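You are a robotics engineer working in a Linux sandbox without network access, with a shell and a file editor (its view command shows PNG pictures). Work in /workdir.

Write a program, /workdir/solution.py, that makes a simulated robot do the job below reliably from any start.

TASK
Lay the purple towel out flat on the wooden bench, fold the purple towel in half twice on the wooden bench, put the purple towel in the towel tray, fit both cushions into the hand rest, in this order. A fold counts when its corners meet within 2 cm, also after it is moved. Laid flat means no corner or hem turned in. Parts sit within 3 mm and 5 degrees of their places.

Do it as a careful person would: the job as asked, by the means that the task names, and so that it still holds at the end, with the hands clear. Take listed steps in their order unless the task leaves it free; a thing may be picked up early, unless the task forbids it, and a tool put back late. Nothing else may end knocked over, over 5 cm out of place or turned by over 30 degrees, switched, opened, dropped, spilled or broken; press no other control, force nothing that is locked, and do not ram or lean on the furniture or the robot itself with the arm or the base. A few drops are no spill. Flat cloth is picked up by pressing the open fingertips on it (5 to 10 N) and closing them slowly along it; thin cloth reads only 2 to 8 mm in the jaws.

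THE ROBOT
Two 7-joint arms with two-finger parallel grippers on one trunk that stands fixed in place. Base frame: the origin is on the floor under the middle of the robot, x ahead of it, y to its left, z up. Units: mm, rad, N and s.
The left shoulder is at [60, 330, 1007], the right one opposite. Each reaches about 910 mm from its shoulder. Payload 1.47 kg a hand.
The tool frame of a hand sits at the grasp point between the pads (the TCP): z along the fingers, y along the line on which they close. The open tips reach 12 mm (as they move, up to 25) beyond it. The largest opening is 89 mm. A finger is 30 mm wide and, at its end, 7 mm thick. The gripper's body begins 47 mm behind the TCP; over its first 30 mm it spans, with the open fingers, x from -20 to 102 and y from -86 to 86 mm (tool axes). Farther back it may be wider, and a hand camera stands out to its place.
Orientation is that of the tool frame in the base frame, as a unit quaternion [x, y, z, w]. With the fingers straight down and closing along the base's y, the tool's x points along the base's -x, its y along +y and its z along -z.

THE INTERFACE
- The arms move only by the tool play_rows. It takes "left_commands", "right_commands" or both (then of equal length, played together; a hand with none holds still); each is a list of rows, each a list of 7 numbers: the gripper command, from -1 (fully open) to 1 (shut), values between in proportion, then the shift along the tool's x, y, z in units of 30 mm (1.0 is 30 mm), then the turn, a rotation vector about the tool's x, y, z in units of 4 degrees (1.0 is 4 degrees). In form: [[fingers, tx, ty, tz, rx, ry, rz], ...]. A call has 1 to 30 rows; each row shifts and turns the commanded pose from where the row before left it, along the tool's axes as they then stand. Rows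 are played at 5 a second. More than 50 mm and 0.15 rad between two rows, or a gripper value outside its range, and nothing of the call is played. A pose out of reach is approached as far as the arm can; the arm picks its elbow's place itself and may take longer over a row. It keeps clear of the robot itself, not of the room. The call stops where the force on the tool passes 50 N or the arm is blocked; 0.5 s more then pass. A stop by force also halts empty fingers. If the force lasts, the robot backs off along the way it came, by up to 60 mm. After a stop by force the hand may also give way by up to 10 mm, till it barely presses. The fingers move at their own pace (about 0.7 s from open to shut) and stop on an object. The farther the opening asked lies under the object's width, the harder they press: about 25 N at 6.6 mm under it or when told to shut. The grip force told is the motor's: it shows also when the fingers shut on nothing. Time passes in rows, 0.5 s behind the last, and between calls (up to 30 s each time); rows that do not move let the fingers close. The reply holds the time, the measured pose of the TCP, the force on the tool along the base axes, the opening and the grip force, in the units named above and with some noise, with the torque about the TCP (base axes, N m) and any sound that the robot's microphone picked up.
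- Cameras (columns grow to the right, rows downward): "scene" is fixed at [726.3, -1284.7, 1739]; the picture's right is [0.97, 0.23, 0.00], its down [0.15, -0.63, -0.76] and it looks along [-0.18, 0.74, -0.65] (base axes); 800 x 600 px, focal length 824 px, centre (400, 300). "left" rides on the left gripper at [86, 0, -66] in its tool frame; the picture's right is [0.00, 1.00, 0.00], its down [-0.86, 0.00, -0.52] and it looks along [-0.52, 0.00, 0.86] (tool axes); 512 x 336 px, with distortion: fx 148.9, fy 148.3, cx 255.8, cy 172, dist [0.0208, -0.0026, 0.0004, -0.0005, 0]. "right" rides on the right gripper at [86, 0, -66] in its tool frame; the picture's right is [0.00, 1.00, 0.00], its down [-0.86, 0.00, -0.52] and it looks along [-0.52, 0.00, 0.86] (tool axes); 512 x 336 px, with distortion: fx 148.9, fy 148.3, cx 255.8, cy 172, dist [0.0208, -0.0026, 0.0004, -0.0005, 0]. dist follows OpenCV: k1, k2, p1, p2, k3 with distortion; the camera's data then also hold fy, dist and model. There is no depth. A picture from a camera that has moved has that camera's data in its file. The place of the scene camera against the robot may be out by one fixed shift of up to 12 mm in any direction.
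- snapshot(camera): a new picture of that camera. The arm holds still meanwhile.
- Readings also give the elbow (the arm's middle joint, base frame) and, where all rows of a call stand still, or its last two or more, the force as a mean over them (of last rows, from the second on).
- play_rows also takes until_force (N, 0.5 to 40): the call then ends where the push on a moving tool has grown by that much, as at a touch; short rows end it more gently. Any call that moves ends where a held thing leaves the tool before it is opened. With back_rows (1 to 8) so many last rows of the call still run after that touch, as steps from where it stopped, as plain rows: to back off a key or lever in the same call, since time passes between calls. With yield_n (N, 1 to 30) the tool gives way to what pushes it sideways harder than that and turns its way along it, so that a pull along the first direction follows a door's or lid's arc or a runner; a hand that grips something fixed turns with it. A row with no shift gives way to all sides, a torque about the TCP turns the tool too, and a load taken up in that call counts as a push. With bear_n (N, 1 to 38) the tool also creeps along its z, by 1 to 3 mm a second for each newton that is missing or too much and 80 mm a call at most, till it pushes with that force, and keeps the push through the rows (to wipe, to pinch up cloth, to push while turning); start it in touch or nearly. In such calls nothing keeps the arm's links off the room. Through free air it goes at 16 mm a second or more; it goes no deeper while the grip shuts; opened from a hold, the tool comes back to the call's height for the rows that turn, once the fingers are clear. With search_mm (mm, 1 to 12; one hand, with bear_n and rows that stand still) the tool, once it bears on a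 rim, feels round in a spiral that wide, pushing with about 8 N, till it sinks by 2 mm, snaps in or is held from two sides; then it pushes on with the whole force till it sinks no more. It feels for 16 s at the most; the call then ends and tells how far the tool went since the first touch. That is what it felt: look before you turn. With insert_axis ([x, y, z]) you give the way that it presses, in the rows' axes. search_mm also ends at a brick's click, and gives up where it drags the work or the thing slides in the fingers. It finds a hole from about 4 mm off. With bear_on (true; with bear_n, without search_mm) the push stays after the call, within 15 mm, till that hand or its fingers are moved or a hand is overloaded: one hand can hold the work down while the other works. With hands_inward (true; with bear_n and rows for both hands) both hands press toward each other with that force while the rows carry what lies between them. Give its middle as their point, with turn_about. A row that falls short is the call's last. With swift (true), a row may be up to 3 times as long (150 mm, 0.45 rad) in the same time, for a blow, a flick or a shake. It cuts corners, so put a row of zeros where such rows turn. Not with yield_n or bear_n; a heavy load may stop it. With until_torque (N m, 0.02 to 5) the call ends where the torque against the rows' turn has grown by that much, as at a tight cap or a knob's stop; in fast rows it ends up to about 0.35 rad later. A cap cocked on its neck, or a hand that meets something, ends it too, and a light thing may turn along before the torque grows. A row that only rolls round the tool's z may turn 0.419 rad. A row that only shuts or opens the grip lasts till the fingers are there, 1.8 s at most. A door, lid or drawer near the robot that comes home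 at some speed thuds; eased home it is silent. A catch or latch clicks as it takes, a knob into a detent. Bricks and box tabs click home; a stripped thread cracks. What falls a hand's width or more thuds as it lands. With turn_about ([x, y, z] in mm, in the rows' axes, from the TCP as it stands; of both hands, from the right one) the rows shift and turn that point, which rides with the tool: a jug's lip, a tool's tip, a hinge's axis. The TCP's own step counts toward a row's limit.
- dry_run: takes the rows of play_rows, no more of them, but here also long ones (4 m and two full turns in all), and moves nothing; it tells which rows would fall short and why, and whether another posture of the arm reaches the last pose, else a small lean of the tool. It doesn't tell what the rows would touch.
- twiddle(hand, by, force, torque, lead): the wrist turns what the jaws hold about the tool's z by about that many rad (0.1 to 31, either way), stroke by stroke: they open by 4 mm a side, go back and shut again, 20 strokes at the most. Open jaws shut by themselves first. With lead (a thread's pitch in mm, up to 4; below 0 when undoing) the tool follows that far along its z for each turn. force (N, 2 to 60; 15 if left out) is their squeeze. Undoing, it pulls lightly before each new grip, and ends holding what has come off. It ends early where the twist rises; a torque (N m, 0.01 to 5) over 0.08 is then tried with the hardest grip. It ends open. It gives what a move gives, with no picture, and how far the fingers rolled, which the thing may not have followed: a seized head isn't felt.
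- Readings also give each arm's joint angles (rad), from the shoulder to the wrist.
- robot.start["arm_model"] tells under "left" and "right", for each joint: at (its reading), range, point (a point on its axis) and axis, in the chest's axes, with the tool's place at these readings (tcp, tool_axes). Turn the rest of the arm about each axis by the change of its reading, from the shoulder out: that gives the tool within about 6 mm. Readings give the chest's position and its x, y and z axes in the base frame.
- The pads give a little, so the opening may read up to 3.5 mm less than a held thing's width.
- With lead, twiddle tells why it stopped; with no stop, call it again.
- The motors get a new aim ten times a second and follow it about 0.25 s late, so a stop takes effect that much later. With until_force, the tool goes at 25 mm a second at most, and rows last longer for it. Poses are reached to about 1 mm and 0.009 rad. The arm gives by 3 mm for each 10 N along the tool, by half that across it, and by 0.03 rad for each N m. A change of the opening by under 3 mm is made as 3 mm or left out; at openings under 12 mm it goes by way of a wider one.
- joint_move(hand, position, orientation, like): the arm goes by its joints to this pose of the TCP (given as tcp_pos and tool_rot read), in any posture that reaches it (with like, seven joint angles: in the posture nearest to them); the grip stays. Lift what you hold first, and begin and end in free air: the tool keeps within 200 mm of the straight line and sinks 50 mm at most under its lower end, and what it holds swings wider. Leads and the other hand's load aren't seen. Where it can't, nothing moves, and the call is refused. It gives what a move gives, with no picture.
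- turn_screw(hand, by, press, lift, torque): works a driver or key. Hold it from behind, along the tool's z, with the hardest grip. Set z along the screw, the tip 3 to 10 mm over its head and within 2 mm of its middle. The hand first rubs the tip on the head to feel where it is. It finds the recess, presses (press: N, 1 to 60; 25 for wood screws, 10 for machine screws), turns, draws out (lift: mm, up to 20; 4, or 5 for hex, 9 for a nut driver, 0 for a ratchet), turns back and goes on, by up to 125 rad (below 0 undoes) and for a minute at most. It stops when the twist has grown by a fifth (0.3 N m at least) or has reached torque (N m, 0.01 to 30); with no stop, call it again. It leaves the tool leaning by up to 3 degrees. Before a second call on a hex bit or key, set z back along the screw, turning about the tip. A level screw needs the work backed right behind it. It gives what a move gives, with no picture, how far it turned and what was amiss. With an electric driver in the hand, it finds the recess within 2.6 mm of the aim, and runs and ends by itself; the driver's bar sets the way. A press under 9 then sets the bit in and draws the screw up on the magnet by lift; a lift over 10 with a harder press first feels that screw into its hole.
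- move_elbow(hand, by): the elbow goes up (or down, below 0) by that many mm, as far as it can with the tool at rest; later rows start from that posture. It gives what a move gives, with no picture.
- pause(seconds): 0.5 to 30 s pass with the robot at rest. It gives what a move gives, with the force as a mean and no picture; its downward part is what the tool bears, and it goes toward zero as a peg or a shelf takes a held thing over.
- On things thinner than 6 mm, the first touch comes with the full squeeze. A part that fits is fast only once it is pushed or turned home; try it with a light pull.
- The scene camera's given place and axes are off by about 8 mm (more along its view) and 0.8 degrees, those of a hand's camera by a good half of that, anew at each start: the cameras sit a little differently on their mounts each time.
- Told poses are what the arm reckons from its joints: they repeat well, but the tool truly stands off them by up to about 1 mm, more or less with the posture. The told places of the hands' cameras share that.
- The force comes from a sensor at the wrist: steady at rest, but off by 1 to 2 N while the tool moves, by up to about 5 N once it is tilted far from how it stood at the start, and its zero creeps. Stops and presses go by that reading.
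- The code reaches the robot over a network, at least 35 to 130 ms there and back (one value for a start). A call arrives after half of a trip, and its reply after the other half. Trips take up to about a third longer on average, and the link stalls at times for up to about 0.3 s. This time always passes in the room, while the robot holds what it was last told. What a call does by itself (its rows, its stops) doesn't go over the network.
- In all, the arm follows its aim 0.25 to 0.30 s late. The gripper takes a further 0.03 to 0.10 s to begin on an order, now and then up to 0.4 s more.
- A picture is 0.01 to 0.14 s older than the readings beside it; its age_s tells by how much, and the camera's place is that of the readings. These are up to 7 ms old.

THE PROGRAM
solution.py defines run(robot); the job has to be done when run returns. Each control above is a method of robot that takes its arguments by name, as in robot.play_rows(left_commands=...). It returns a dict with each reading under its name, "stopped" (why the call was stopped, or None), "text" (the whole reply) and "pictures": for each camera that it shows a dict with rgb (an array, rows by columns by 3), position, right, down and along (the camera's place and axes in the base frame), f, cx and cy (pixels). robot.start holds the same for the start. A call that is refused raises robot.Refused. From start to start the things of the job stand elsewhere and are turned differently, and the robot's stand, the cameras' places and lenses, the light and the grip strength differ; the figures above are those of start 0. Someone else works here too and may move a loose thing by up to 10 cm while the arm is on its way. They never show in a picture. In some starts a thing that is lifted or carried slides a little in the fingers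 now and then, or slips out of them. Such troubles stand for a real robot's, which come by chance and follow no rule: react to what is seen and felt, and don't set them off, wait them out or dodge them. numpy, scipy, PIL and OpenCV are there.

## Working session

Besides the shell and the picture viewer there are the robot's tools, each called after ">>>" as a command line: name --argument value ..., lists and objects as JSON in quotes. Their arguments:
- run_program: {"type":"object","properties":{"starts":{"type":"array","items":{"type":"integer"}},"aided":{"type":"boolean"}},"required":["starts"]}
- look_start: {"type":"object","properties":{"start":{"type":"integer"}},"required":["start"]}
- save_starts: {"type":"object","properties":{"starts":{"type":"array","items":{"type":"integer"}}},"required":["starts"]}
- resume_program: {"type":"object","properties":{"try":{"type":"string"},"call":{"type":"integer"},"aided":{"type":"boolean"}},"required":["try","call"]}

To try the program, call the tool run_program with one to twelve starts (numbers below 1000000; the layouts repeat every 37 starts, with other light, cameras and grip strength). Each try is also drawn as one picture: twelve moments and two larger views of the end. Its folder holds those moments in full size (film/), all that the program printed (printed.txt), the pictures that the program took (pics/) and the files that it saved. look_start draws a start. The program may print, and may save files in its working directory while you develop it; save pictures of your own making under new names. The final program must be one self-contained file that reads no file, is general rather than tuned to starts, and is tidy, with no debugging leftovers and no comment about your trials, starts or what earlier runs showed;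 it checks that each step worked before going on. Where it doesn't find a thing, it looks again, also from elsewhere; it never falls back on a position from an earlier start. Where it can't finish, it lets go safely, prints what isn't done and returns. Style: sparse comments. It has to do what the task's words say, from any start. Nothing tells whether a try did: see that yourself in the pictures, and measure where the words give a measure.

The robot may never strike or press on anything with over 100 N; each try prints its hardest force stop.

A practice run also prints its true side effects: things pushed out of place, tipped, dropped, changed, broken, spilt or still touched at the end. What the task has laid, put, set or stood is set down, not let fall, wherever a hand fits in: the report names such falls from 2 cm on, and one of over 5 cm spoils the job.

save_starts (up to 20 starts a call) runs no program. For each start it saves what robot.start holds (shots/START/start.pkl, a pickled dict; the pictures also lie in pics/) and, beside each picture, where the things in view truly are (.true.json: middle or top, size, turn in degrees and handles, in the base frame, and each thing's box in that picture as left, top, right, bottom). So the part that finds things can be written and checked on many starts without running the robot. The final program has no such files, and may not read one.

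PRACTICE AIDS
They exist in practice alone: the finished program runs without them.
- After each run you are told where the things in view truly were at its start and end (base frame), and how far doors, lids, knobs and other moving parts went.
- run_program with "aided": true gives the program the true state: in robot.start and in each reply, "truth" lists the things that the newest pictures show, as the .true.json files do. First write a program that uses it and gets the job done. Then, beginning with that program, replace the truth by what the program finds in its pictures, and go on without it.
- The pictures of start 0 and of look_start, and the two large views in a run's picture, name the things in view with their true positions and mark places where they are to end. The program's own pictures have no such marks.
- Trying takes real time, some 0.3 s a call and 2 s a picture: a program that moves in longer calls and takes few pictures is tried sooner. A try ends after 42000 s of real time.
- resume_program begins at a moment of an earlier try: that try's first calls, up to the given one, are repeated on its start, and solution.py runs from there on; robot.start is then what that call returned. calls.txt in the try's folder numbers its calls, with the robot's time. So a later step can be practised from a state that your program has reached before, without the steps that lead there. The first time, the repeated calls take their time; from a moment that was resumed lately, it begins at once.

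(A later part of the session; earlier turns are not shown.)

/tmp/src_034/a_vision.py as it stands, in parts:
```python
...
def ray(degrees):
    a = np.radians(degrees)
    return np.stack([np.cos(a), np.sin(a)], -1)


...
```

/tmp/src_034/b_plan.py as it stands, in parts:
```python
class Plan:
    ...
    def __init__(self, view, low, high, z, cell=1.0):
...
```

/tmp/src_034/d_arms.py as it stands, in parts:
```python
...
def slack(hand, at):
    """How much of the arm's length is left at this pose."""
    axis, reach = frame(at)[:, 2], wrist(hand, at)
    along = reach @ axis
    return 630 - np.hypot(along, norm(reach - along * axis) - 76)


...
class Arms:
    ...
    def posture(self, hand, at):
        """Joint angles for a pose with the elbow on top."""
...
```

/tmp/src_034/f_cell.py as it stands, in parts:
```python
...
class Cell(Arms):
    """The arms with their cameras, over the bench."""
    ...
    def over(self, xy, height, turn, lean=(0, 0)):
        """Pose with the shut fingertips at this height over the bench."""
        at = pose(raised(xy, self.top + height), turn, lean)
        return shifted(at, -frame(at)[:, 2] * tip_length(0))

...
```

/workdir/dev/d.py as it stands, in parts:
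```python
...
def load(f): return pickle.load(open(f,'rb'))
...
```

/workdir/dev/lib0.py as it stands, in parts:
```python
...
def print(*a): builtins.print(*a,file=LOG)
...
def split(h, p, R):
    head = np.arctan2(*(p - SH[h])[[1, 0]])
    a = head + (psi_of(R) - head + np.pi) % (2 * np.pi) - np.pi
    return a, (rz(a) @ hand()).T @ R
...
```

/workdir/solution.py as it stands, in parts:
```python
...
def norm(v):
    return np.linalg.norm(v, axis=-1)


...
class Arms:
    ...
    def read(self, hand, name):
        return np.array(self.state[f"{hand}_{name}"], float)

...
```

```bash
cd /workdir; for r in 021 022; do d=$(ls -d runs/${r}_* | head -1); sed -n '/def carry/,/def stow/p' $d/solution.py | grep -v '# dev' | head -42; sed -n '/^_carry\|^class Stop/,$p' $d/solution.py | tail -12 | cut -c1-220; done; cat dev/cc.py | head -30
```

```text
    def carry(self, corners, tray):
        """Takes the folded towel by its open end and lays it along the tray, closed end first."""
        cell, middle, depth = self.cell, corners.mean(0), P.get("depth", 66)
        end = corners[P.get("end", [1, 2])].mean(0)
        inward = unit(middle - end)
        pivot = end + inward * depth + unit(corners[:2].mean(0) - middle) * P.get("aside", 0)
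        back = ray(wrap(tray.turn, 180) + 180)
        turn, swing = bearing(inward) + 90, wrap(bearing(back) - bearing(inward))
        turn += wrist_turns({"right": [(pivot, turn), (tray.middle, turn + swing)]})["right"]
        self.middle = middle
        if not self.scoop(pivot, inward, turn, depth):
            return self.let_go({"right": inward})
        spot, length = pivot - 10 * inward, LONG / 2 - depth + 10
        cell.move({"right": [cell.over(spot + inward * length * k, length * z + 15, turn, inward * lean)
                             for k, z, lean in ((0.15, 0.4, 22), (0.55, 0.9, 20), (0.65, 1.3, 18))]}, 30)
        goal = tray.middle + turned(spot - middle, swing) + 4 * back
        way = [cell.over(goal + back * (length * k + drag), length * z + 17, turn + swing, back * lean)
               for k, drag, z, lean in ((0.8, 15, 1.32, 15), (0.8, 15, 0.92, 20), (0.25, 15, 0.32, 22), (0, 0, 0, 22))]
        cell.move({"right": way[:1]}, 30)
        if self.holds(["right"]):
            cell.move({"right": way[1:]}, 20)
            self.middle = tray.middle
        self.let_go({"right": back})

    def stow(self):
    try:
        cell.survey()
        cloth = Folder(cell)
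        done = cloth.stow(); log('STOWED', done)
        if done:
            tray = cell.locate(tray_in, 'tray', 260)[0]; keep_pic('tray'); crn('final')
    except Unfinished as e:
        log('STOWED', e)
    except Exception:
        log(traceback.format_exc())
    note('end')
ORDER = [4, 30, 9, 16, 33, 12, 20, 25, 1, 7, 18, 22]; LIMIT = 260
    def carry(self, corners, tray):
        """Takes the folded towel by an open side and lays it along the tray, the opposite fold first."""
        cell, middle, depth = self.cell, corners.mean(0), P.get("depth", 66)
        end = corners[P.get("end", [1, 2])].mean(0)
        inward, hang = unit(middle - end), P.get("hang", -30)
        pivot = end + inward * depth + unit(corners[1] - end) * P.get("aside", 0)
        swing = wrap(tray.turn - bearing(corners[:2].mean(0) * 0 + corners[0] + corners[3] - corners[1] - corners[2]) + 90, 180) - 90
        back, turn = turned(inward, swing), bearing(inward) + 90
        turn += wrist_turns({"right": [(pivot, turn), (tray.middle, turn + swing)]})["right"]
        self.middle = middle
        if not self.scoop(pivot, inward, turn, depth):
            return self.let_go({"right": inward})
        spot, length = pivot - 10 * inward, 2 * norm(middle - end) - depth + 10
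        goal = tray.middle + turned(spot - middle, swing) + 4 * back
        cell.move({"right": [cell.over(spot + inward * length * k, length * z + 15, turn, inward * (25 + (hang - 25) * part))
                             for k, z, part in ((0.1, 0.4, 0.3), (0.3, 0.9, 0.6), (0.2, 1.35, 0.7))]}, 30)
        drag = P.get("drag", 15)
        way = [cell.over(goal + back * (length * k + drag * pull), length * z + 14, turn + swing, back * (25 + (hang - 25) * part))
               for k, pull, z, part in ((0.8, 1, 1.4, 1), (0.8, 1, 0.95, 1), (0.25, 1, 0.32, 0.3), (0, 0, 0, 0))]
        cell.move({"right": way[:1]}, 30)
        if self.holds(["right"]):
            cell.move({"right": way[1:]}, 20)
            self.middle = tray.middle
        self.let_go({"right": back}, P.get("wipe", 0))

    def stow(self):
def run(robot):
    P.update(PRE[ORDER.index(START) % len(PRE)])
    cell = Cell(robot); log('place', P)
    try:
        cell.survey()
        Folder(cell).stow()
    except Unfinished as e:
        log('STOWED', e)
    except Exception:
        log(traceback.format_exc())
    note('end')
ORDER = [0, 4, 6, 10, 11, 15, 17, 26, 27, 28, 29, 31]; LIMIT = 310
# corner traces through the first carry: cc.py run start...
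import sys,re,numpy as np
for s in sys.argv[2:]:
    L=open('/workdir/runs/%s_start%s/log.txt'%(sys.argv[1],s)).read().split('\n'); on=False; order=None; n=0
    for i,l in enumerate(L):
        if l.startswith('V '):
            n+=1; on=n==1
            if on: print('==',s,l)
        if on and i+1<len(L) and L[i+1].startswith('       T'):
            C=np.array(eval(re.search(r'\[\[.*\]\]',L[i+1]).group(0)))
            if order is None: order=np.argsort(C[:,2]); order=[order[0],3-order[0],None,None]; o2=[k for k in np.argsort(C[:,2]) if k not in order[:2]]; order[2:]=o2
            m=re.search(r' r \[([^\]]*)\] sw\d+ F\[([^\]]*)\] (w[\d.]+)',l)
            p=np.array(m.group(1).split(),float) if m else np.r_[C[order[0],:2],740]
            print('%-9s'%l.split()[1],' '.join('%4d%4d%4d |'%tuple(c) for c in C[order]-p[:3]), p[:3].astype(int), ' '.join(m.group(2).split())+' '+m.group(3) if m else '')
```

```bash
cd /workdir; for r in 020 021 022; do for f in runs/${r}_*/log.txt; do python3 - $f <<'EOF'
import sys,re,ast,numpy as np
f=sys.argv[1]; L=open(f).read().split('\n'); out=[]
for i,l in enumerate(L):
    m=re.match(r'\[\d+\] (\w+) ',l)
    if l.startswith(('V ','place')): out.append(l[:60])
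    if m and m.group(1) in('released','end') and i+1<len(L) and ' T [[' in L[i+1]:
        C=np.array(ast.literal_eval(re.search(r'T (\[\[.*\]\])',L[i+1]).group(1)),float); D=np.linalg.norm(C[:,None,:2]-C[:,:2],axis=-1).max()
        if D<90: out.append('%.0f'%D)
print(f.split('/')[1],*out)
EOF
done; done | cut -c1-250; sed -n '/def scoop/,/def carry/p' runs/022_start0/solution.py | grep -v '# dev'; grep -h '^PRE' -A3 runs/022_start0/solution.py | cut -c1-300
```

```text
020_start12 place {'astride': 9, 'depth': 52, 'ops': 11}
020_start16 place {'astride': 9, 'inset': 60, 'aside': 20, 'ops': 11} 41
020_start20 place {'inset': 60, 'depth': 52, 'ops': 11} 16 13 15 89 89
020_start25 place {'astride': 9, 'aside': 20, 'depth': 52, 'ops': 11}
020_start30 place {'astride': 9, 'cap': 400, 'ops': 11} 74
020_start33 place {'aside': 20, 'cap': 400, 'ops': 11}
020_start4 place {'ops': 11}
020_start9 place {'inset': 60, 'ops': 11}
021_start1 place {}
021_start12 place {'last': 13} 21 V {'depth': 66, 'inner': 12, 'aside': 0, 'end': [0, 3]} 30 V {'depth': 66, 'inner': 8, 'aside': 0, 'end': [1, 2]} 38 38
021_start16 place {'bite': 45, 'last': 13} 15 V {'depth': 54, 'inner': 6, 'aside': 25, 'end': [1, 2]} 23 V {'depth': 72, 'inner': 5, 'aside': 0, 'end': [1, 2]} 31 V {'depth': 66, 'inner': 12, 'aside': 0, 'end': [0, 3]} 37 37
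021_start18 place {'bite': 45} 35 V {'depth': 72, 'inner': 5, 'aside': 0, 'end': [1, 2]} 35
021_start20 place {'bite': 45} 19 V {'depth': 66, 'inner': 8, 'aside': 0, 'end': [1, 2]} 61 V {'depth': 60, 'inner': 8, 'aside': 0, 'end': [0, 3]} V {'depth': 66, 'inner': 12, 'aside': 25, 'end': [1, 2]}
021_start22 place {'bite': 45, 'last': 13} 18 V {'depth': 66, 'inner': 12, 'aside': 0, 'end': [0, 3]} 28 V {'depth': 66, 'inner': 8, 'aside': 0, 'end': [1, 2]} 34
021_start25 place {'bite': 45, 'last': 13} 17 V {'depth': 60, 'inner': 8, 'aside': 0, 'end': [0, 3]} 36 V {'depth': 66, 'inner': 12, 'aside': 25, 'end': [1, 2]} 42 V {'depth': 54, 'inner': 6, 'aside': 25, 'end': [1, 2]} 28 28
021_start30 place {'last': 13}
021_start33 place {} 15 V {'depth': 72, 'inner': 5, 'aside': 0, 'end': [1, 2]} 32 V {'depth': 66, 'inner': 12, 'aside': 0, 'end': [0, 3]} 39
021_start4 place {} 18 V {'depth': 66, 'inner': 8, 'aside': 0, 'end': [1, 2]} 33 33
021_start7 place {'last': 13} 18 V {'depth': 54, 'inner': 6, 'aside': 25, 'end': [1, 2]} 24 24
021_start9 place {'bite': 45} 17 V {'depth': 66, 'inner': 12, 'aside': 25, 'end': [1, 2]} 18 V {'depth': 54, 'inner': 6, 'aside': 25, 'end': [1, 2]}
022_start0 place {'pre': (0, 0), 'short2': 5}
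022_start10 place {'pre': (14, 6), 'short2': -3} 19 V T 34 34
022_start11 place {'pre': (0, 0), 'short2': 5} 35 V B 42 43
022_start15 place {'pre': (10, 0), 'short2': 0} 19 V A 47 47
022_start17 place {'pre': (8, 8), 'short2': -2} 22 V L 46 V A 49 48
022_start26 place {'pre': (14, 6), 'short2': -3} 30 V A
022_start27 place {'pre': (0, 0), 'short2': 5} 16 V S 29 29
022_start28 place {'pre': (10, 0), 'short2': 0} 15 V T 14 14
022_start29 place {'pre': (8, 8), 'short2': -2} 33 V B V S
022_start31 place {'pre': (14, 6), 'short2': -3} 38
022_start4 place {'pre': (10, 0), 'short2': 0}
022_start6 place {'pre': (8, 8), 'short2': -2} 26 V S 39 38
    def scoop(self, pivot, inward, turn, depth):
        """Takes all layers: the inner finger pins them down while the outer one is rolled in along the bench."""
        cell, stations, openings = self.cell, [], np.arange(depth + 16, 19, -6.0)
        for opening in openings:
            lean = min(np.arcsin((P.get("inner", 8) + 1) / (opening + 7)), np.radians(35))
            tips = raised(pivot - inward * opening / 2 * np.cos(lean), cell.top - 1 + (7 + opening / 2) * np.sin(lean))
            at = pose(tips, turn, inward * np.degrees(lean))
            stations.append(shifted(at, -frame(at)[:, 2] * tip_length(opening)))
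        cell.jaws["right"] = openings[0]
        if cell.travel({"right": shifted(stations[0], [0, 0, 35])}) and cell.move({"right": stations[0]}, 9):
            cell.trace("right", np.repeat(stations, 2, 0), np.repeat(openings, 2))
            cell.grip(["right"], 0)
        return 10.5 < cell.width("right") < 35

    def carry(self, corners, tray):
PRE = [dict(pre=(0, 0), short2=5), dict(pre=(10, 0), short2=0), dict(pre=(8, 8), short2=-2), dict(pre=(14, 6), short2=-3)]
BASE = dict(depth=66, inner=12, aside=25, end=[1, 2], hang=-35, low=0, drag=15, wipe=0, swing=0)
CARRY = dict(L=dict(low=1), A=dict(hang=-35), B=dict(hang=-10), C=dict(hang=20),
             S=dict(end=[0, 1], aside=0, depth=60, hang=-35), T=dict(end=[0, 1], aside=55, depth=60, hang=-35), U=dict(end=[0, 1], aside=0, depth=60, hang=10))
```

```bash
cd /workdir; python3 dev/ca.py 028 029 034 | cut -c1-135 | sed -E 's/ +/ /g'; grep -h ' end t=' runs/036_*/log.txt | cut -c1-40 | tr '\n' ' '; ls -l --time-style=full-iso runs/036_*/mount.pkl runs/036_*/film.png | awk '{print $7,$9}' | cut -c1-8,19-50 | sort | tr '\n' ' '
```

```text
 2 58 52 18 | 12 -0, 1 -0, 2 -11, -2 | 18 -0, 1 -0, 1 -11,-13 | 46 -0,-25 3,-29 -18,-42 13.5 9.2 9.2
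 4 48 40 12 | 13 3, 3 4, 9 -8, 5 | 13 3, 2 4, 10 -8, 8 | 19 1,-19 6, -6 -9, -5 16.8 14.0 14.0
 7 58 40 12 | 12 1, 0 4, 0 -8, -1 | 12 1, -1 5, -1 -7, -4 | 23 1,-17 6,-21 -12,-20 14.3 9.9 9.9
 9 48 52 18 | 14 4, -1 5, 4 -9, 1 | 15 4, -1 6, 2 -8, -3 | 22 -4,-11 1,-15 -16,-15 16.8 13.6 13.6
11 58 52 18 | 11 0, -3 3, 0 -7, -4 | 15 -1, -2 2, 0 -12, -4 | 20 1,-13 4,-12 -16, -9 16.0 13.6 13.6
18 58 40 12 | 22 6, -3 15, -2 -6, 6 | 23 6, -3 15, -3 -6, 6 | 20 8,-18 13,-14 -4, -5 16.1 14.4 14.4
20 48 52 18 | 14 -2, -0 -1, 2 -14, -0 | 15 -2, 1 -1, 2 -15, -1 | 37 -10,-14 -8,-21 -25,-27 14.4 10.1 10.1
22 58 52 18 | 14 0, -3 -0, 3 -12, 4 | 13 1, -4 -0, 3 -11, 2 | 18 -4,-16 -2,-10 -15, -9 18.8 12.9 12.9
25 48 40 12 | 12 2, 3 4, 2 -7, -2 | 14 2, 2 4, 2 -9, -2 | 20 4, -3 0, -4 -16, -5 14.4 12.0 12.0
29 58 40 12 | 16 6, 2 4, 7 -10, 5 | 16 7, 2 5, 7 -9, 3 | 21 7, -8 4, -6 -14, -4 14.8 14.0 14.0
 0 71 30 10 55 | 19 -3, 7 8, 17 -7, 17 | 20 -3, 7 7, 19 -8, 17 | 19 -1, 3 6, 18 -5, 8 | [10.5 13. ] 16.0 13.6 13.6
 3 62 30 10 55 | 18 6, 1 12, 14 1, 8 | 19 5, 2 11, 15 0, 10 | 21 5, -1 13, 17 -1, 15 | [13.5 3.5] 20.1 14.8 14.5
 6 71 30 10 55 | 13 4, -3 9, 9 -3, 3 | 14 3, -3 9, 10 -4, 5 | 20 -5,-14 1, 5 -17, 1 | [15.5 2.5] 16.4 14.0 14.0
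10 62 30 10 55 | 15 5, 1 12, 9 2, 6 | 16 5, 1 12, 10 -0, 9 | 17 -2,-16 8, -3 -9, -1 | [14.5 2.5] 17.2 14.4 14.4
15 71 30 10 55 | 16 -9, -4 5, 4 -9, 1 | 16 -9, -3 5, 4 -10, 1 | 19 -10, -8 5, -3 -13, -0 | [19.5 0. ] 15.2 13.6 13.6
17 62 30 10 55 | 17 2, 3 7, 15 -4, 15 | 16 3, 3 7, 14 -5, 12 | 19 1, 2 7, 8 -12, 11 | [19. 0.5] 13.7 13.0 13.0
26 71 30 10 55 | 14 -1, -5 5, 8 -9, 7 | 14 -1, -5 4, 8 -9, 7 | 23 -6,-11 1, 5 -18, 9 | [17.5 0. ] 14.0 13.2 13.2
28 71 30 10 55 | 18 5, 1 13, 13 1, 11 | 18 4, 0 13, 13 -1, 11 | 21 1, 3 7, 18 -10, 18 | [16. 1.] 16.3 15.4 15.4
31 62 30 10 55 | 16 4, 3 9, 13 -5, 7 | 16 4, 3 9, 13 -5, 6 | 18 2, 0 5, 9 -13, 8 | [18. 1.5] 14.3 13.2 13.2
32 71 30 10 55 | 17 4, 2 9, 14 -3, 10 | 16 3, 2 8, 14 -4, 8 | 17 5, -0 10, 13 -7, 12 | [16. 2.] 15.9 14.9 14.9
33 62 30 10 55 | 15 4, 2 8, 13 -4, 12 | 15 4, 2 8, 13 -4, 12 | 22 5, -5 13, 10 -6, 14 | [16.5 0.5] 17.6 14.8 14.8
33 71 30 10 55 | 18 -1, 3 15, 10 -1, 16 | 18 -2, 3 14, 11 -3, 14 | 23 -3, 9 12, 15 -8, 21 | [22. 0.] 16.4 15.6 15.6
 5 62 30 4 | 15 -1, -4 2, -9 -8, 2 | 16 -1, -5 2,-11 -8, 1 | 26 -7,-11 -8,-16 -23, 6 | [36.5 4. ] 17.7 16.3 12.3
 8 71 30 7 | 15 6, -3 9, 1 -2, -9 | 16 6, -3 8, 2 -6, -6 | 19 4,-18 4,-10 -11,-16 | [15. 14.] 15.6 14.8 14.0
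12 62 10 7 | 13 4, -7 11, 3 0, -4 | 14 3, -7 11, 3 -2, -2 | 105 102, -7 104, 12 88, 14 | [15. 0.] 18.8 17.2 15.2
13 71 10 4 | 14 -4, 7 8, 5 -6, 5 | 15 -5, 6 8, 5 -7, 7 | 16 -2, 0 14, -3 -2, 0 | [19. 0.] 16.0 15.6 14.8
14 62 30 7 | 16 7, -8 16, -4 9,-13 | 16 7, -8 16, -4 7,-13 | 16 -1, -7 7, -2 -8, -5 | [16.5 7. ] 17.6 14.0 13.2
19 71 30 7 | 16 6, -3 13, -3 4,-16 | 19 6, -3 14, -3 -3,-11 | 18 -0, -4 4, -2 -8,-16 | [13.5 16. ] 16.4 15.2 14.4
21 62 10 4 | 12 9, -2 7, 8 -1, 5 | 12 8, -2 7, 8 -1, 6 | 20 5,-13 2, -1 -9, 2 | [13. 1.5] 18.4 17.2 16.1
23 71 10 7 | 14 3, -2 5, 0 -6, -9 | 17 4, -2 5, 0 -10, -7 | 17 7, -5 6, 1 -9, -7 | [16. 8.5] 16.9 15.8 15.1
24 62 30 7 | 23 2, -2 7, 3 -16, 4 | 22 1, -1 7, 3 -15, 6 | 21 -1,-17 -1, -7 -18, -4 | [21.5 12.5] 18.3 16.8 12.7
30 71 30 4 | 12 3, 2 12, 3 -0, 6 | 13 3, 2 12, 3 -1, 5 | 16 -1, 3 7, 10 -9, 12 | [17. 0.] 16.8 16.3 16.3
35 62 10 7 | 29 12, -3 8, 9 1,-19 | 29 11, -3 8, 9 1,-19 | 24 10, -7 6, 8 -7,-12 | [21.5 20.5] 16.1 15.2 14.3
36 71 10 7 | 15 8, -4 13, 0 6,-13 | 15 9, -6 15, -1 6,-13 | 18 9, -0 15, 2 2,-10 | [13.5 13. ] 17.1 16.3 14.4
[171] end t=309.6 wall=2133 r [ 448.6 -4 [329] end t=672.9 wall=5302 r [ 450.9 -5 [219] end t=437.8 wall=2653 r [ 449.6 -4 [170] end t=300.9 wall=2112 r [ 451.1 -5 [175] end t=333.6 wall=2317 r [ 451.5 -5 [375] end t=744.4 wall=7112 [323] end t=707.8 wall=6405 [165] end t=292.2 wall=2039 r [ 451.1 -5 [182] end t=341.1 wall=2213 r [ 451.1 -5 [218] end t=423.8 wall=2763 r [ 451.1 -4 [196] end t=391.2 wall=2675 r [ 450.5 -5 [320] end t=709.8 wall=6723 00:00:00 runs/036_start37/film.png 00:00:00 runs/036_start40/film.png 00:00:00 runs/036_start43/film.png 00:00:00 runs/036_start47/film.png 00:00:00 runs/036_start52/film.png 00:00:00 runs/036_start54/film.png 00:00:00 runs/036_start63/film.png 00:00:00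 runs/036_start64/film.png 00:00:00 runs/036_start65/film.png 00:00:00 runs/036_start68/film.png 00:00:00 runs/036_start69/film.png 00:00:00 runs/036_start71/film.png 00:52:19 runs/036_start43/mount.pkl 00:52:19 runs/036_start63/mount.pkl 00:52:19 runs/036_start68/mount.pkl 00:52:20 runs/036_start47/mount.pkl 00:52:20 runs/036_start52/mount.pkl 00:52:20 runs/036_start71/mount.pkl 00:53:03 runs/036_start65/mount.pkl 00:53:04 runs/036_start37/mount.pkl 00:53:06 runs/036_start54/mount.pkl 00:53:07 runs/036_start40/mount.pkl 00:53:07 runs/036_start69/mount.pkl 00:53:09 runs/036_start64/mount.pkl 
```

```bash
cd /workdir; cat dev/decide.py; cat dev/d.py; cat dev/mont.py; python3 dev/decide.py runs/036_start71 | tail -30
```

```text
exec(open('/workdir/dev/d.py').read())
np.set_printoptions(precision=0, suppress=True, linewidth=200, legacy='1.25')
class Stop(Exception): pass
OUT=[]
def note(tag,*a):
    if a and tag!='sides': OUT.append(tag+(str(int(a[-2]))+' '+str([x[1:3] for x in a[0]]) if tag=='spread' else '')+('F' if tag=='spread' and a[-1] else '^' if tag=='drag' and not a[-1] else ''))
cell=Cell.__new__(Cell); cell.top=740.; cell.place=np.array([565.,50])
ims=[];labs=[]
for d in sys.argv[1:]:
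  for f in (sorted(glob.glob(d+'/v[0-9][0-9].pkl')) if not d.endswith('.pkl') else [d]):
    p,t,m=load(f)
    if isinstance(m,tuple): m=m[0]
    tw=towel_in(View(p,m),745)
    if tw.area<0.31*112000: continue
    c=Cloth(cell); c.heaped=False
    def pinch(b,*a): raise Stop
    c.pinch=pinch
    tips=[]; OUT.clear()
    if tw.shaped(*SHAPES[0]) is not None: OUT.append('FLAT')
    else:
        e=c.best_edge(tw); tips=e[0] if e else [c.best_tip(tw)]
        try: c.spread(tw,*e) if e else c.drag(tw,tips[0])
        except Stop: pass
    im=draw(tw,t,extra=[x.point for x in tips]+[tips[0].point+3] if tips else []); k=Image.new('RGB',(520,420)); k.paste(im,((520-im.width)//2,(420-im.height)//2)); ims.append(k); labs.append(f[5:-4]+' '+' '.join(OUT))
mont(ims,"/workdir/view/a.png",4,390,labs)
import sys,glob,pickle,os,json
sys.path.insert(0,'/workdir/dev')
for f in sorted(glob.glob('/workdir/src/[a-y]_*.py')): exec(compile(open(f).read(),f,'exec'))
P={}
def note(*a): pass
from PIL import Image
from mont import mont
np.set_printoptions(precision=2, suppress=True, linewidth=200)
def load(f): return pickle.load(open(f,'rb'))
def rect(v,c,half,z,res=0.5,yaw=0):
    hx,hy=(half,half) if np.isscalar(half) else half
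    a,b=np.meshgrid(np.arange(-hx,hx,res),np.arange(hy,-hy,-res))
    Q=raised(np.array(c[:2])+a[...,None]*ray(yaw)+b[...,None]*ray(yaw+90),z)
    uv=v.project(Q).astype(np.float32)
    return np.clip(cv2.remap(v.rgb,uv[...,0],uv[...,1],cv2.INTER_CUBIC),0,255).astype(np.uint8)
def thing(t,n): return [o for o in t if o['name']==n]
def draw(t,truth=None,size=None,extra=()):
    pl=t.plan; im=np.clip(pl.rgb,0,255).astype(np.uint8)
    k=1.0
    im=np.ascontiguousarray(im[::-1,::-1]); H,W=im.shape[:2]
    def px(p): q=(np.array(p[:2])-pl.low)/pl.cell; return int(round(W-1-q[1])),int(round(H-1-q[0]))
    for p in t.line[::2]:
        x,y=px(p); im[np.clip(y,0,H-1),np.clip(x,0,W-1)]=(255,0,0)
    for tp in t.tips:
        cv2.circle(im,px(tp.point),3,(0,255,0),1)
        if tp.sure>0.2: cv2.line(im,px(tp.point),px(tp.point+tp.hems[tp.long]*60*tp.sure),(0,160,0),3)
        cv2.putText(im,'%.2f %d'%(tp.grade,tp.angle),tuple(np.add(px(tp.point+tp.out*18),(-25,0)).tolist()),0,0.4,(0,0,0),1,cv2.LINE_AA)
        cv2.putText(im,'%d %d'%tuple(tp.runs),tuple(np.add(px(tp.point+tp.out*18),(-25,12)).tolist()),0,0.35,(0,0,120),1,cv2.LINE_AA)
    if truth:
        for o in thing(truth,'purple towel'):
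            for i,c in enumerate(o['own_corners']):
                cv2.drawMarker(im,px(c),(0,0,255),cv2.MARKER_CROSS,7); cv2.putText(im,str(i),px(c),0,0.4,(0,255,255),1)
    for p in extra: cv2.circle(im,px(p),12,(255,255,0),4)
    return Image.fromarray(im)
import sys
from PIL import Image, ImageDraw
def mont(files,out,cols,w=None,labels=None):
    ims=[Image.open(f).convert('RGB') if isinstance(f,str) else f for f in files]
    if w: ims=[i.resize((w,int(i.height*w/i.width)),Image.LANCZOS) for i in ims]
    W=max(i.width for i in ims);H=max(i.height for i in ims)
    rows=(len(ims)+cols-1)//cols
    M=Image.new('RGB',(W*cols,H*rows))
    for k,i in enumerate(ims):
        i=i.copy()
        d=ImageDraw.Draw(i); d.text((3,3),labels[k] if labels else (files[k][-30:] if isinstance(files[k],str) else str(k)),fill=(255,0,0))
        M.paste(i,((k%cols)*W,(k//cols)*H))
    M.save(out)
if __name__=='__main__':
    mont(sys.argv[4:],sys.argv[1],int(sys.argv[2]),int(sys.argv[3]) or None)
```

View /workdir/view/a.png

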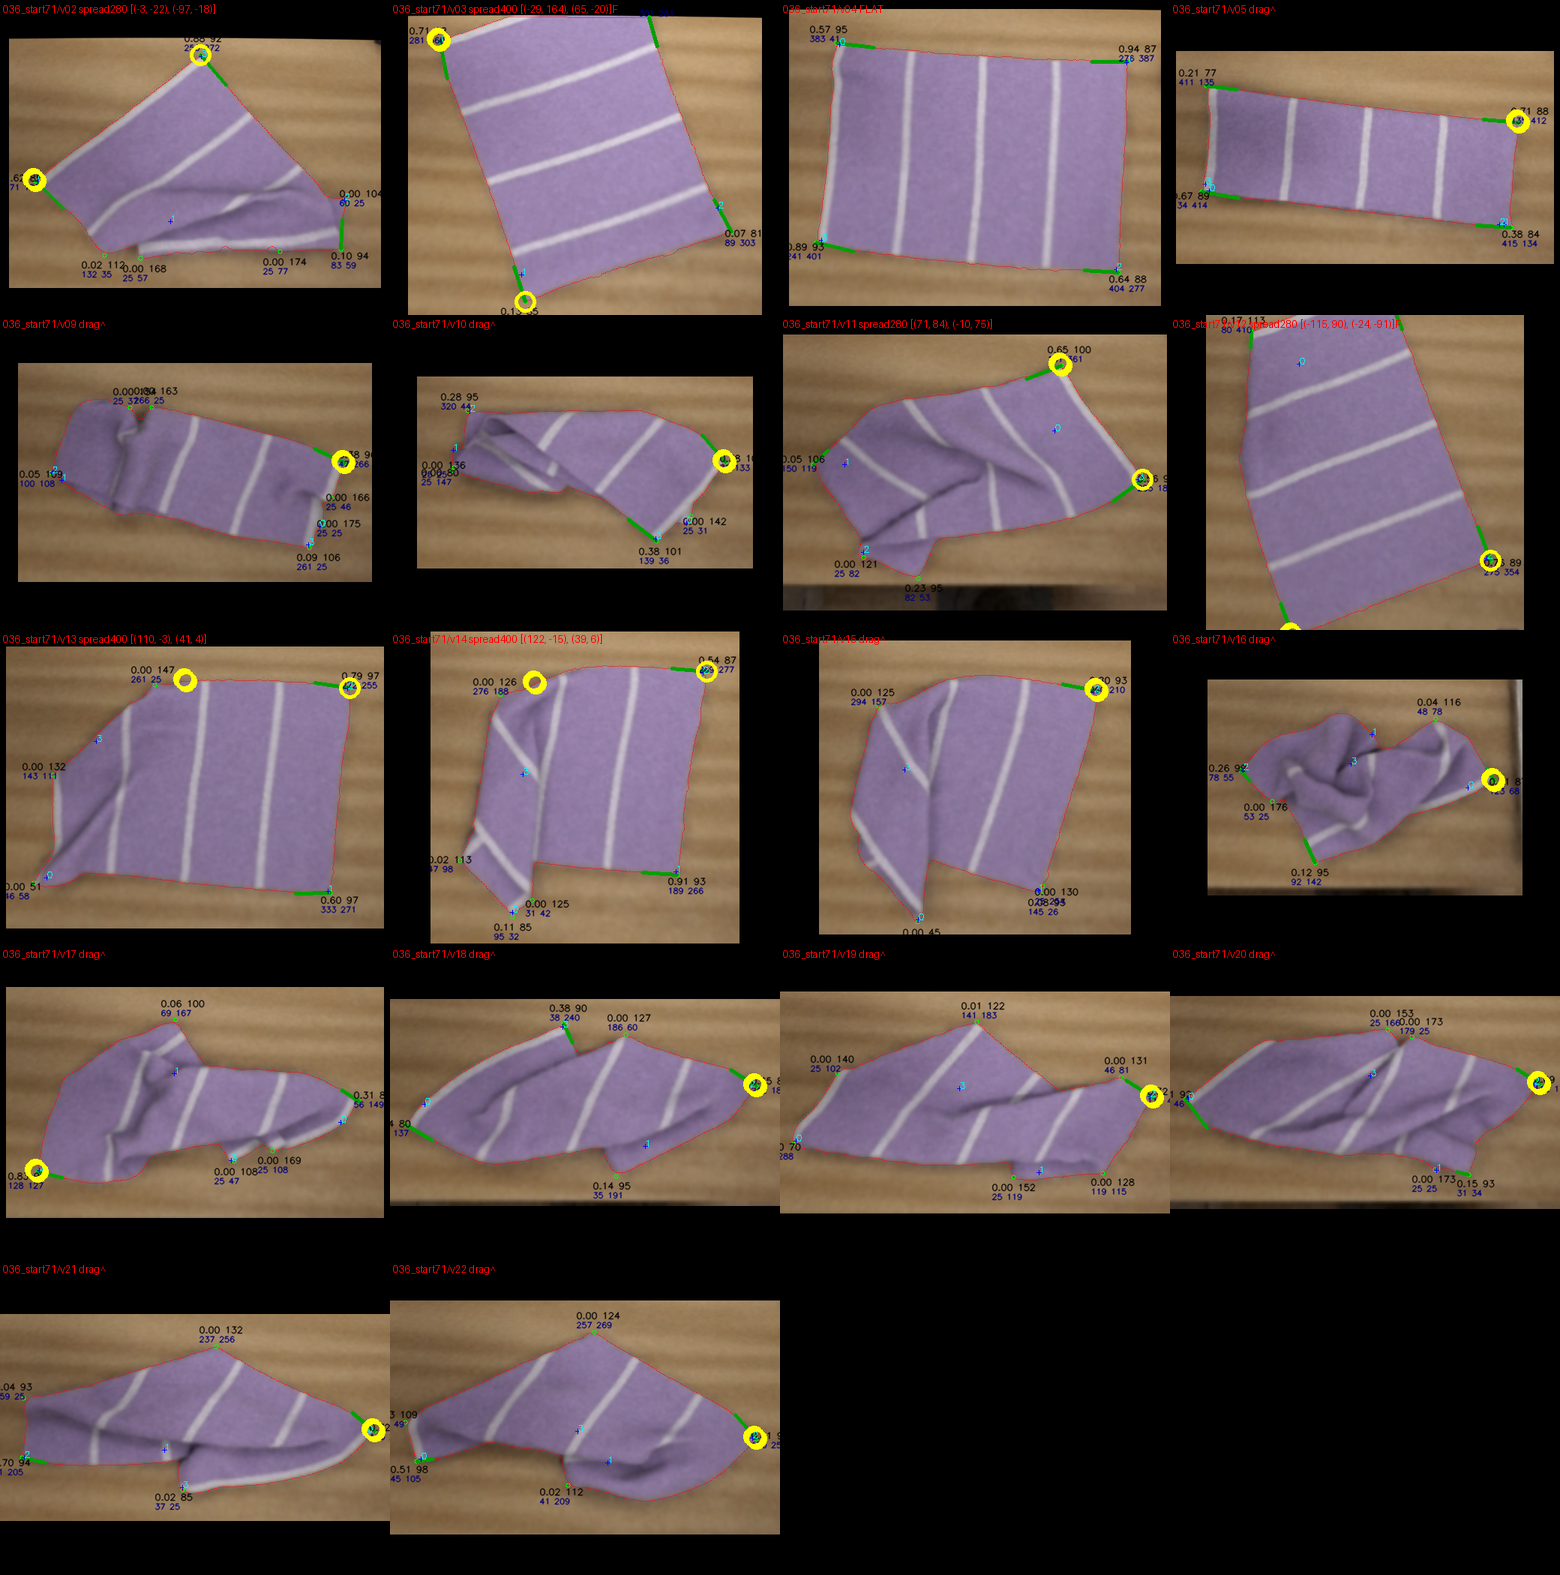

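```bash
cd /workdir; cat > /tmp/r1.py <<'EOF'
exec(open('/workdir/dev/d.py').read())
st=load('/workdir/shots/0/start.pkl')
class R: start=st
c=Cell.__new__(Cell); Arms.__init__(c,R); c.top=740
print(np.degrees(st['arm_model']['right']['range']).round())
for x,y,t,d in ((500,-95,85,180),(460,-95,85,180),(420,-95,85,180),(500,-95,-95,180),(400,-540,0,90),(430,-540,0,90),(340,-540,0,90)):
  for lean in (28,40,50):
    at=c.over((x,y),10,t,ray(d)*lean); print(x,y,t,lean,round(slack('right',at)),np.degrees(c.posture('right',at)).round())
EOF
python3 /tmp/r1.py; grep -hE '\] (press|shut) ' runs/036_start{37,43,47,52}/log.txt | sed -E 's/ wall=[0-9]+//; s/ +/ /g' | grep -v ' r \[' | cut -c1-110
```

```text
[[-175.  175.]
 [-116.  118.]
 [-175.  175.]
 [  -3.  181.]
 [-175.  175.]
 [ -95.  178.]
 [-175.  175.]]
500 -95 85 28 84 [ 28.  43.  -7.  88.  15.  76. -70.]
500 -95 85 40 33 [ 25.  55.  -7.  69.  18.  95. -71.]
500 -95 85 50 -7 [ 22.  71.  -7.  44.  21. 114. -68.]
460 -95 85 28 121 [ 30.  36.  -7.  99.  16.  71. -70.]
460 -95 85 40 70 [ 28.  47.  -7.  83.  18.  88. -71.]
460 -95 85 50 30 [ 25.  58.  -7.  67.  21. 103. -71.]
420 -95 85 28 158 [ 33.  30.  -7. 109.  17.  67. -69.]
420 -95 85 40 107 [ 30.  41.  -7.  95.  19.  83. -71.]
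420 -95 85 50 68 [ 28.  50.  -7.  82.  21.  96. -72.]
500 -95 -95 28 84 [ 14.  43.  12.  89.   3.  75. 118.]
500 -95 -95 40 33 [ 14.  56.  12.  69.   5.  93. 117.]
500 -95 -95 50 -7 [ 14.  71.  12.  45.   7. 112. 118.]
400 -540 0 28 223 [-37.  21.  -6. 124.  27.  57. -62.]
400 -540 0 40 183 [-41.  30.  -7. 115.  31.  71. -67.]
400 -540 0 50 150 [-44.  38.  -7. 106.  33.  82. -70.]
430 -540 0 28 201 [-35.  25.  -6. 119.  28.  58. -60.]
430 -540 0 40 163 [-39.  33.  -6. 110.  32.  72. -65.]
430 -540 0 50 131 [-42.  41.  -7. 101.  35.  83. -67.]
340 -540 0 28 262 [-41.  16.  -7. 133.  25.  55. -67.]
340 -540 0 40 219 [-46.  24.  -7. 123.  28.  69. -72.]
340 -540 0 50 183 [-48.  33.  -7. 115.  30.  80. -74.]
[16] press t=31.4 l [596.9 106.2 761.6 2.7 0.1 0. ] sw8 F[-0.3 -0.1 0.7] w55.9 g1
[17] shut t=34.5 l [598. 105.6 764.4 2.7 0.2 -0.1] sw8 F[1.1 0. 6.1] w4.1 g24
[84] press t=158.1 l [455.7 220.5 765.3 -2.8 -0.2 -2.5] sw1 F[-2. -0.7 7.1] w57.5 g2
[86] shut t=160.5 l [457.8 195.5 770.7 -2.5 0.3 -2.2] sw1 F[ 0.4 3. 11. ] w8.9 g27
[16] press t=29.6 l [597. 224.8 761.8 -12.3 0.1 -0.1] sw7 F[-0.5 0.1 2.1] w56.2 g0
[17] shut t=32.5 l [597.9 224.4 764.9 -12.5 0.1 -0. ] sw7 F[ 0.2 -0.2 6.5] w5.0 g16
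[87] press t=157.6 l [462.8 203.1 765.1 -1.9 0.1 -2.5] sw2 F[-1.9 -1.6 7.1] w57.6 g3
[89] shut t=160.4 l [465.3 179.5 771.7 -1.7 0.4 -2.3] sw2 F[ 0.3 2.6 10.1] w10.1 g21
[18] press t=32.3 l [525.8 168.5 771.3 89.2 -0.2 0. ] sw10 F[-1.1 -0.2 5.4] w56.5 g1
[19] shut t=34.3 l [501. 167.9 774.5 88.9 0.4 0.1] sw8 F[ 0.2 -0.7 9.2] w7.5 g21
[91] press t=167.9 l [471. 224.3 766.2 -5. -0.1 -2.2] sw1 F[-2.2 -0.1 6.2] w57.2 g1
[93] shut t=169.9 l [471.6 198.1 770.8 -4.7 0. -2.3] sw1 F[0.2 0.5 9.1] w8.0 g25
[17] press t=30.5 l [488.2 204.7 764.4 -27.7 0.4 0.1] sw4 F[-1.2 1.1 5.3] w56.4 g1
[18] shut t=33.6 l [489.6 204.2 767.4 -28. 0.4 0. ] sw4 F[0.5 0.4 6.7] w7.7 g17
[83] press t=169.7 l [496.1 236.3 765.7 -8.9 -0.2 -2.1] sw5 F[-2.5 -0.7 8.2] w58.1 g2
[85] shut t=172.1 l [495.8 212.1 772.1 -8.8 0.1 -2.1] sw5 F[ 1.5 1.1 10.3] w8.4 g24
```

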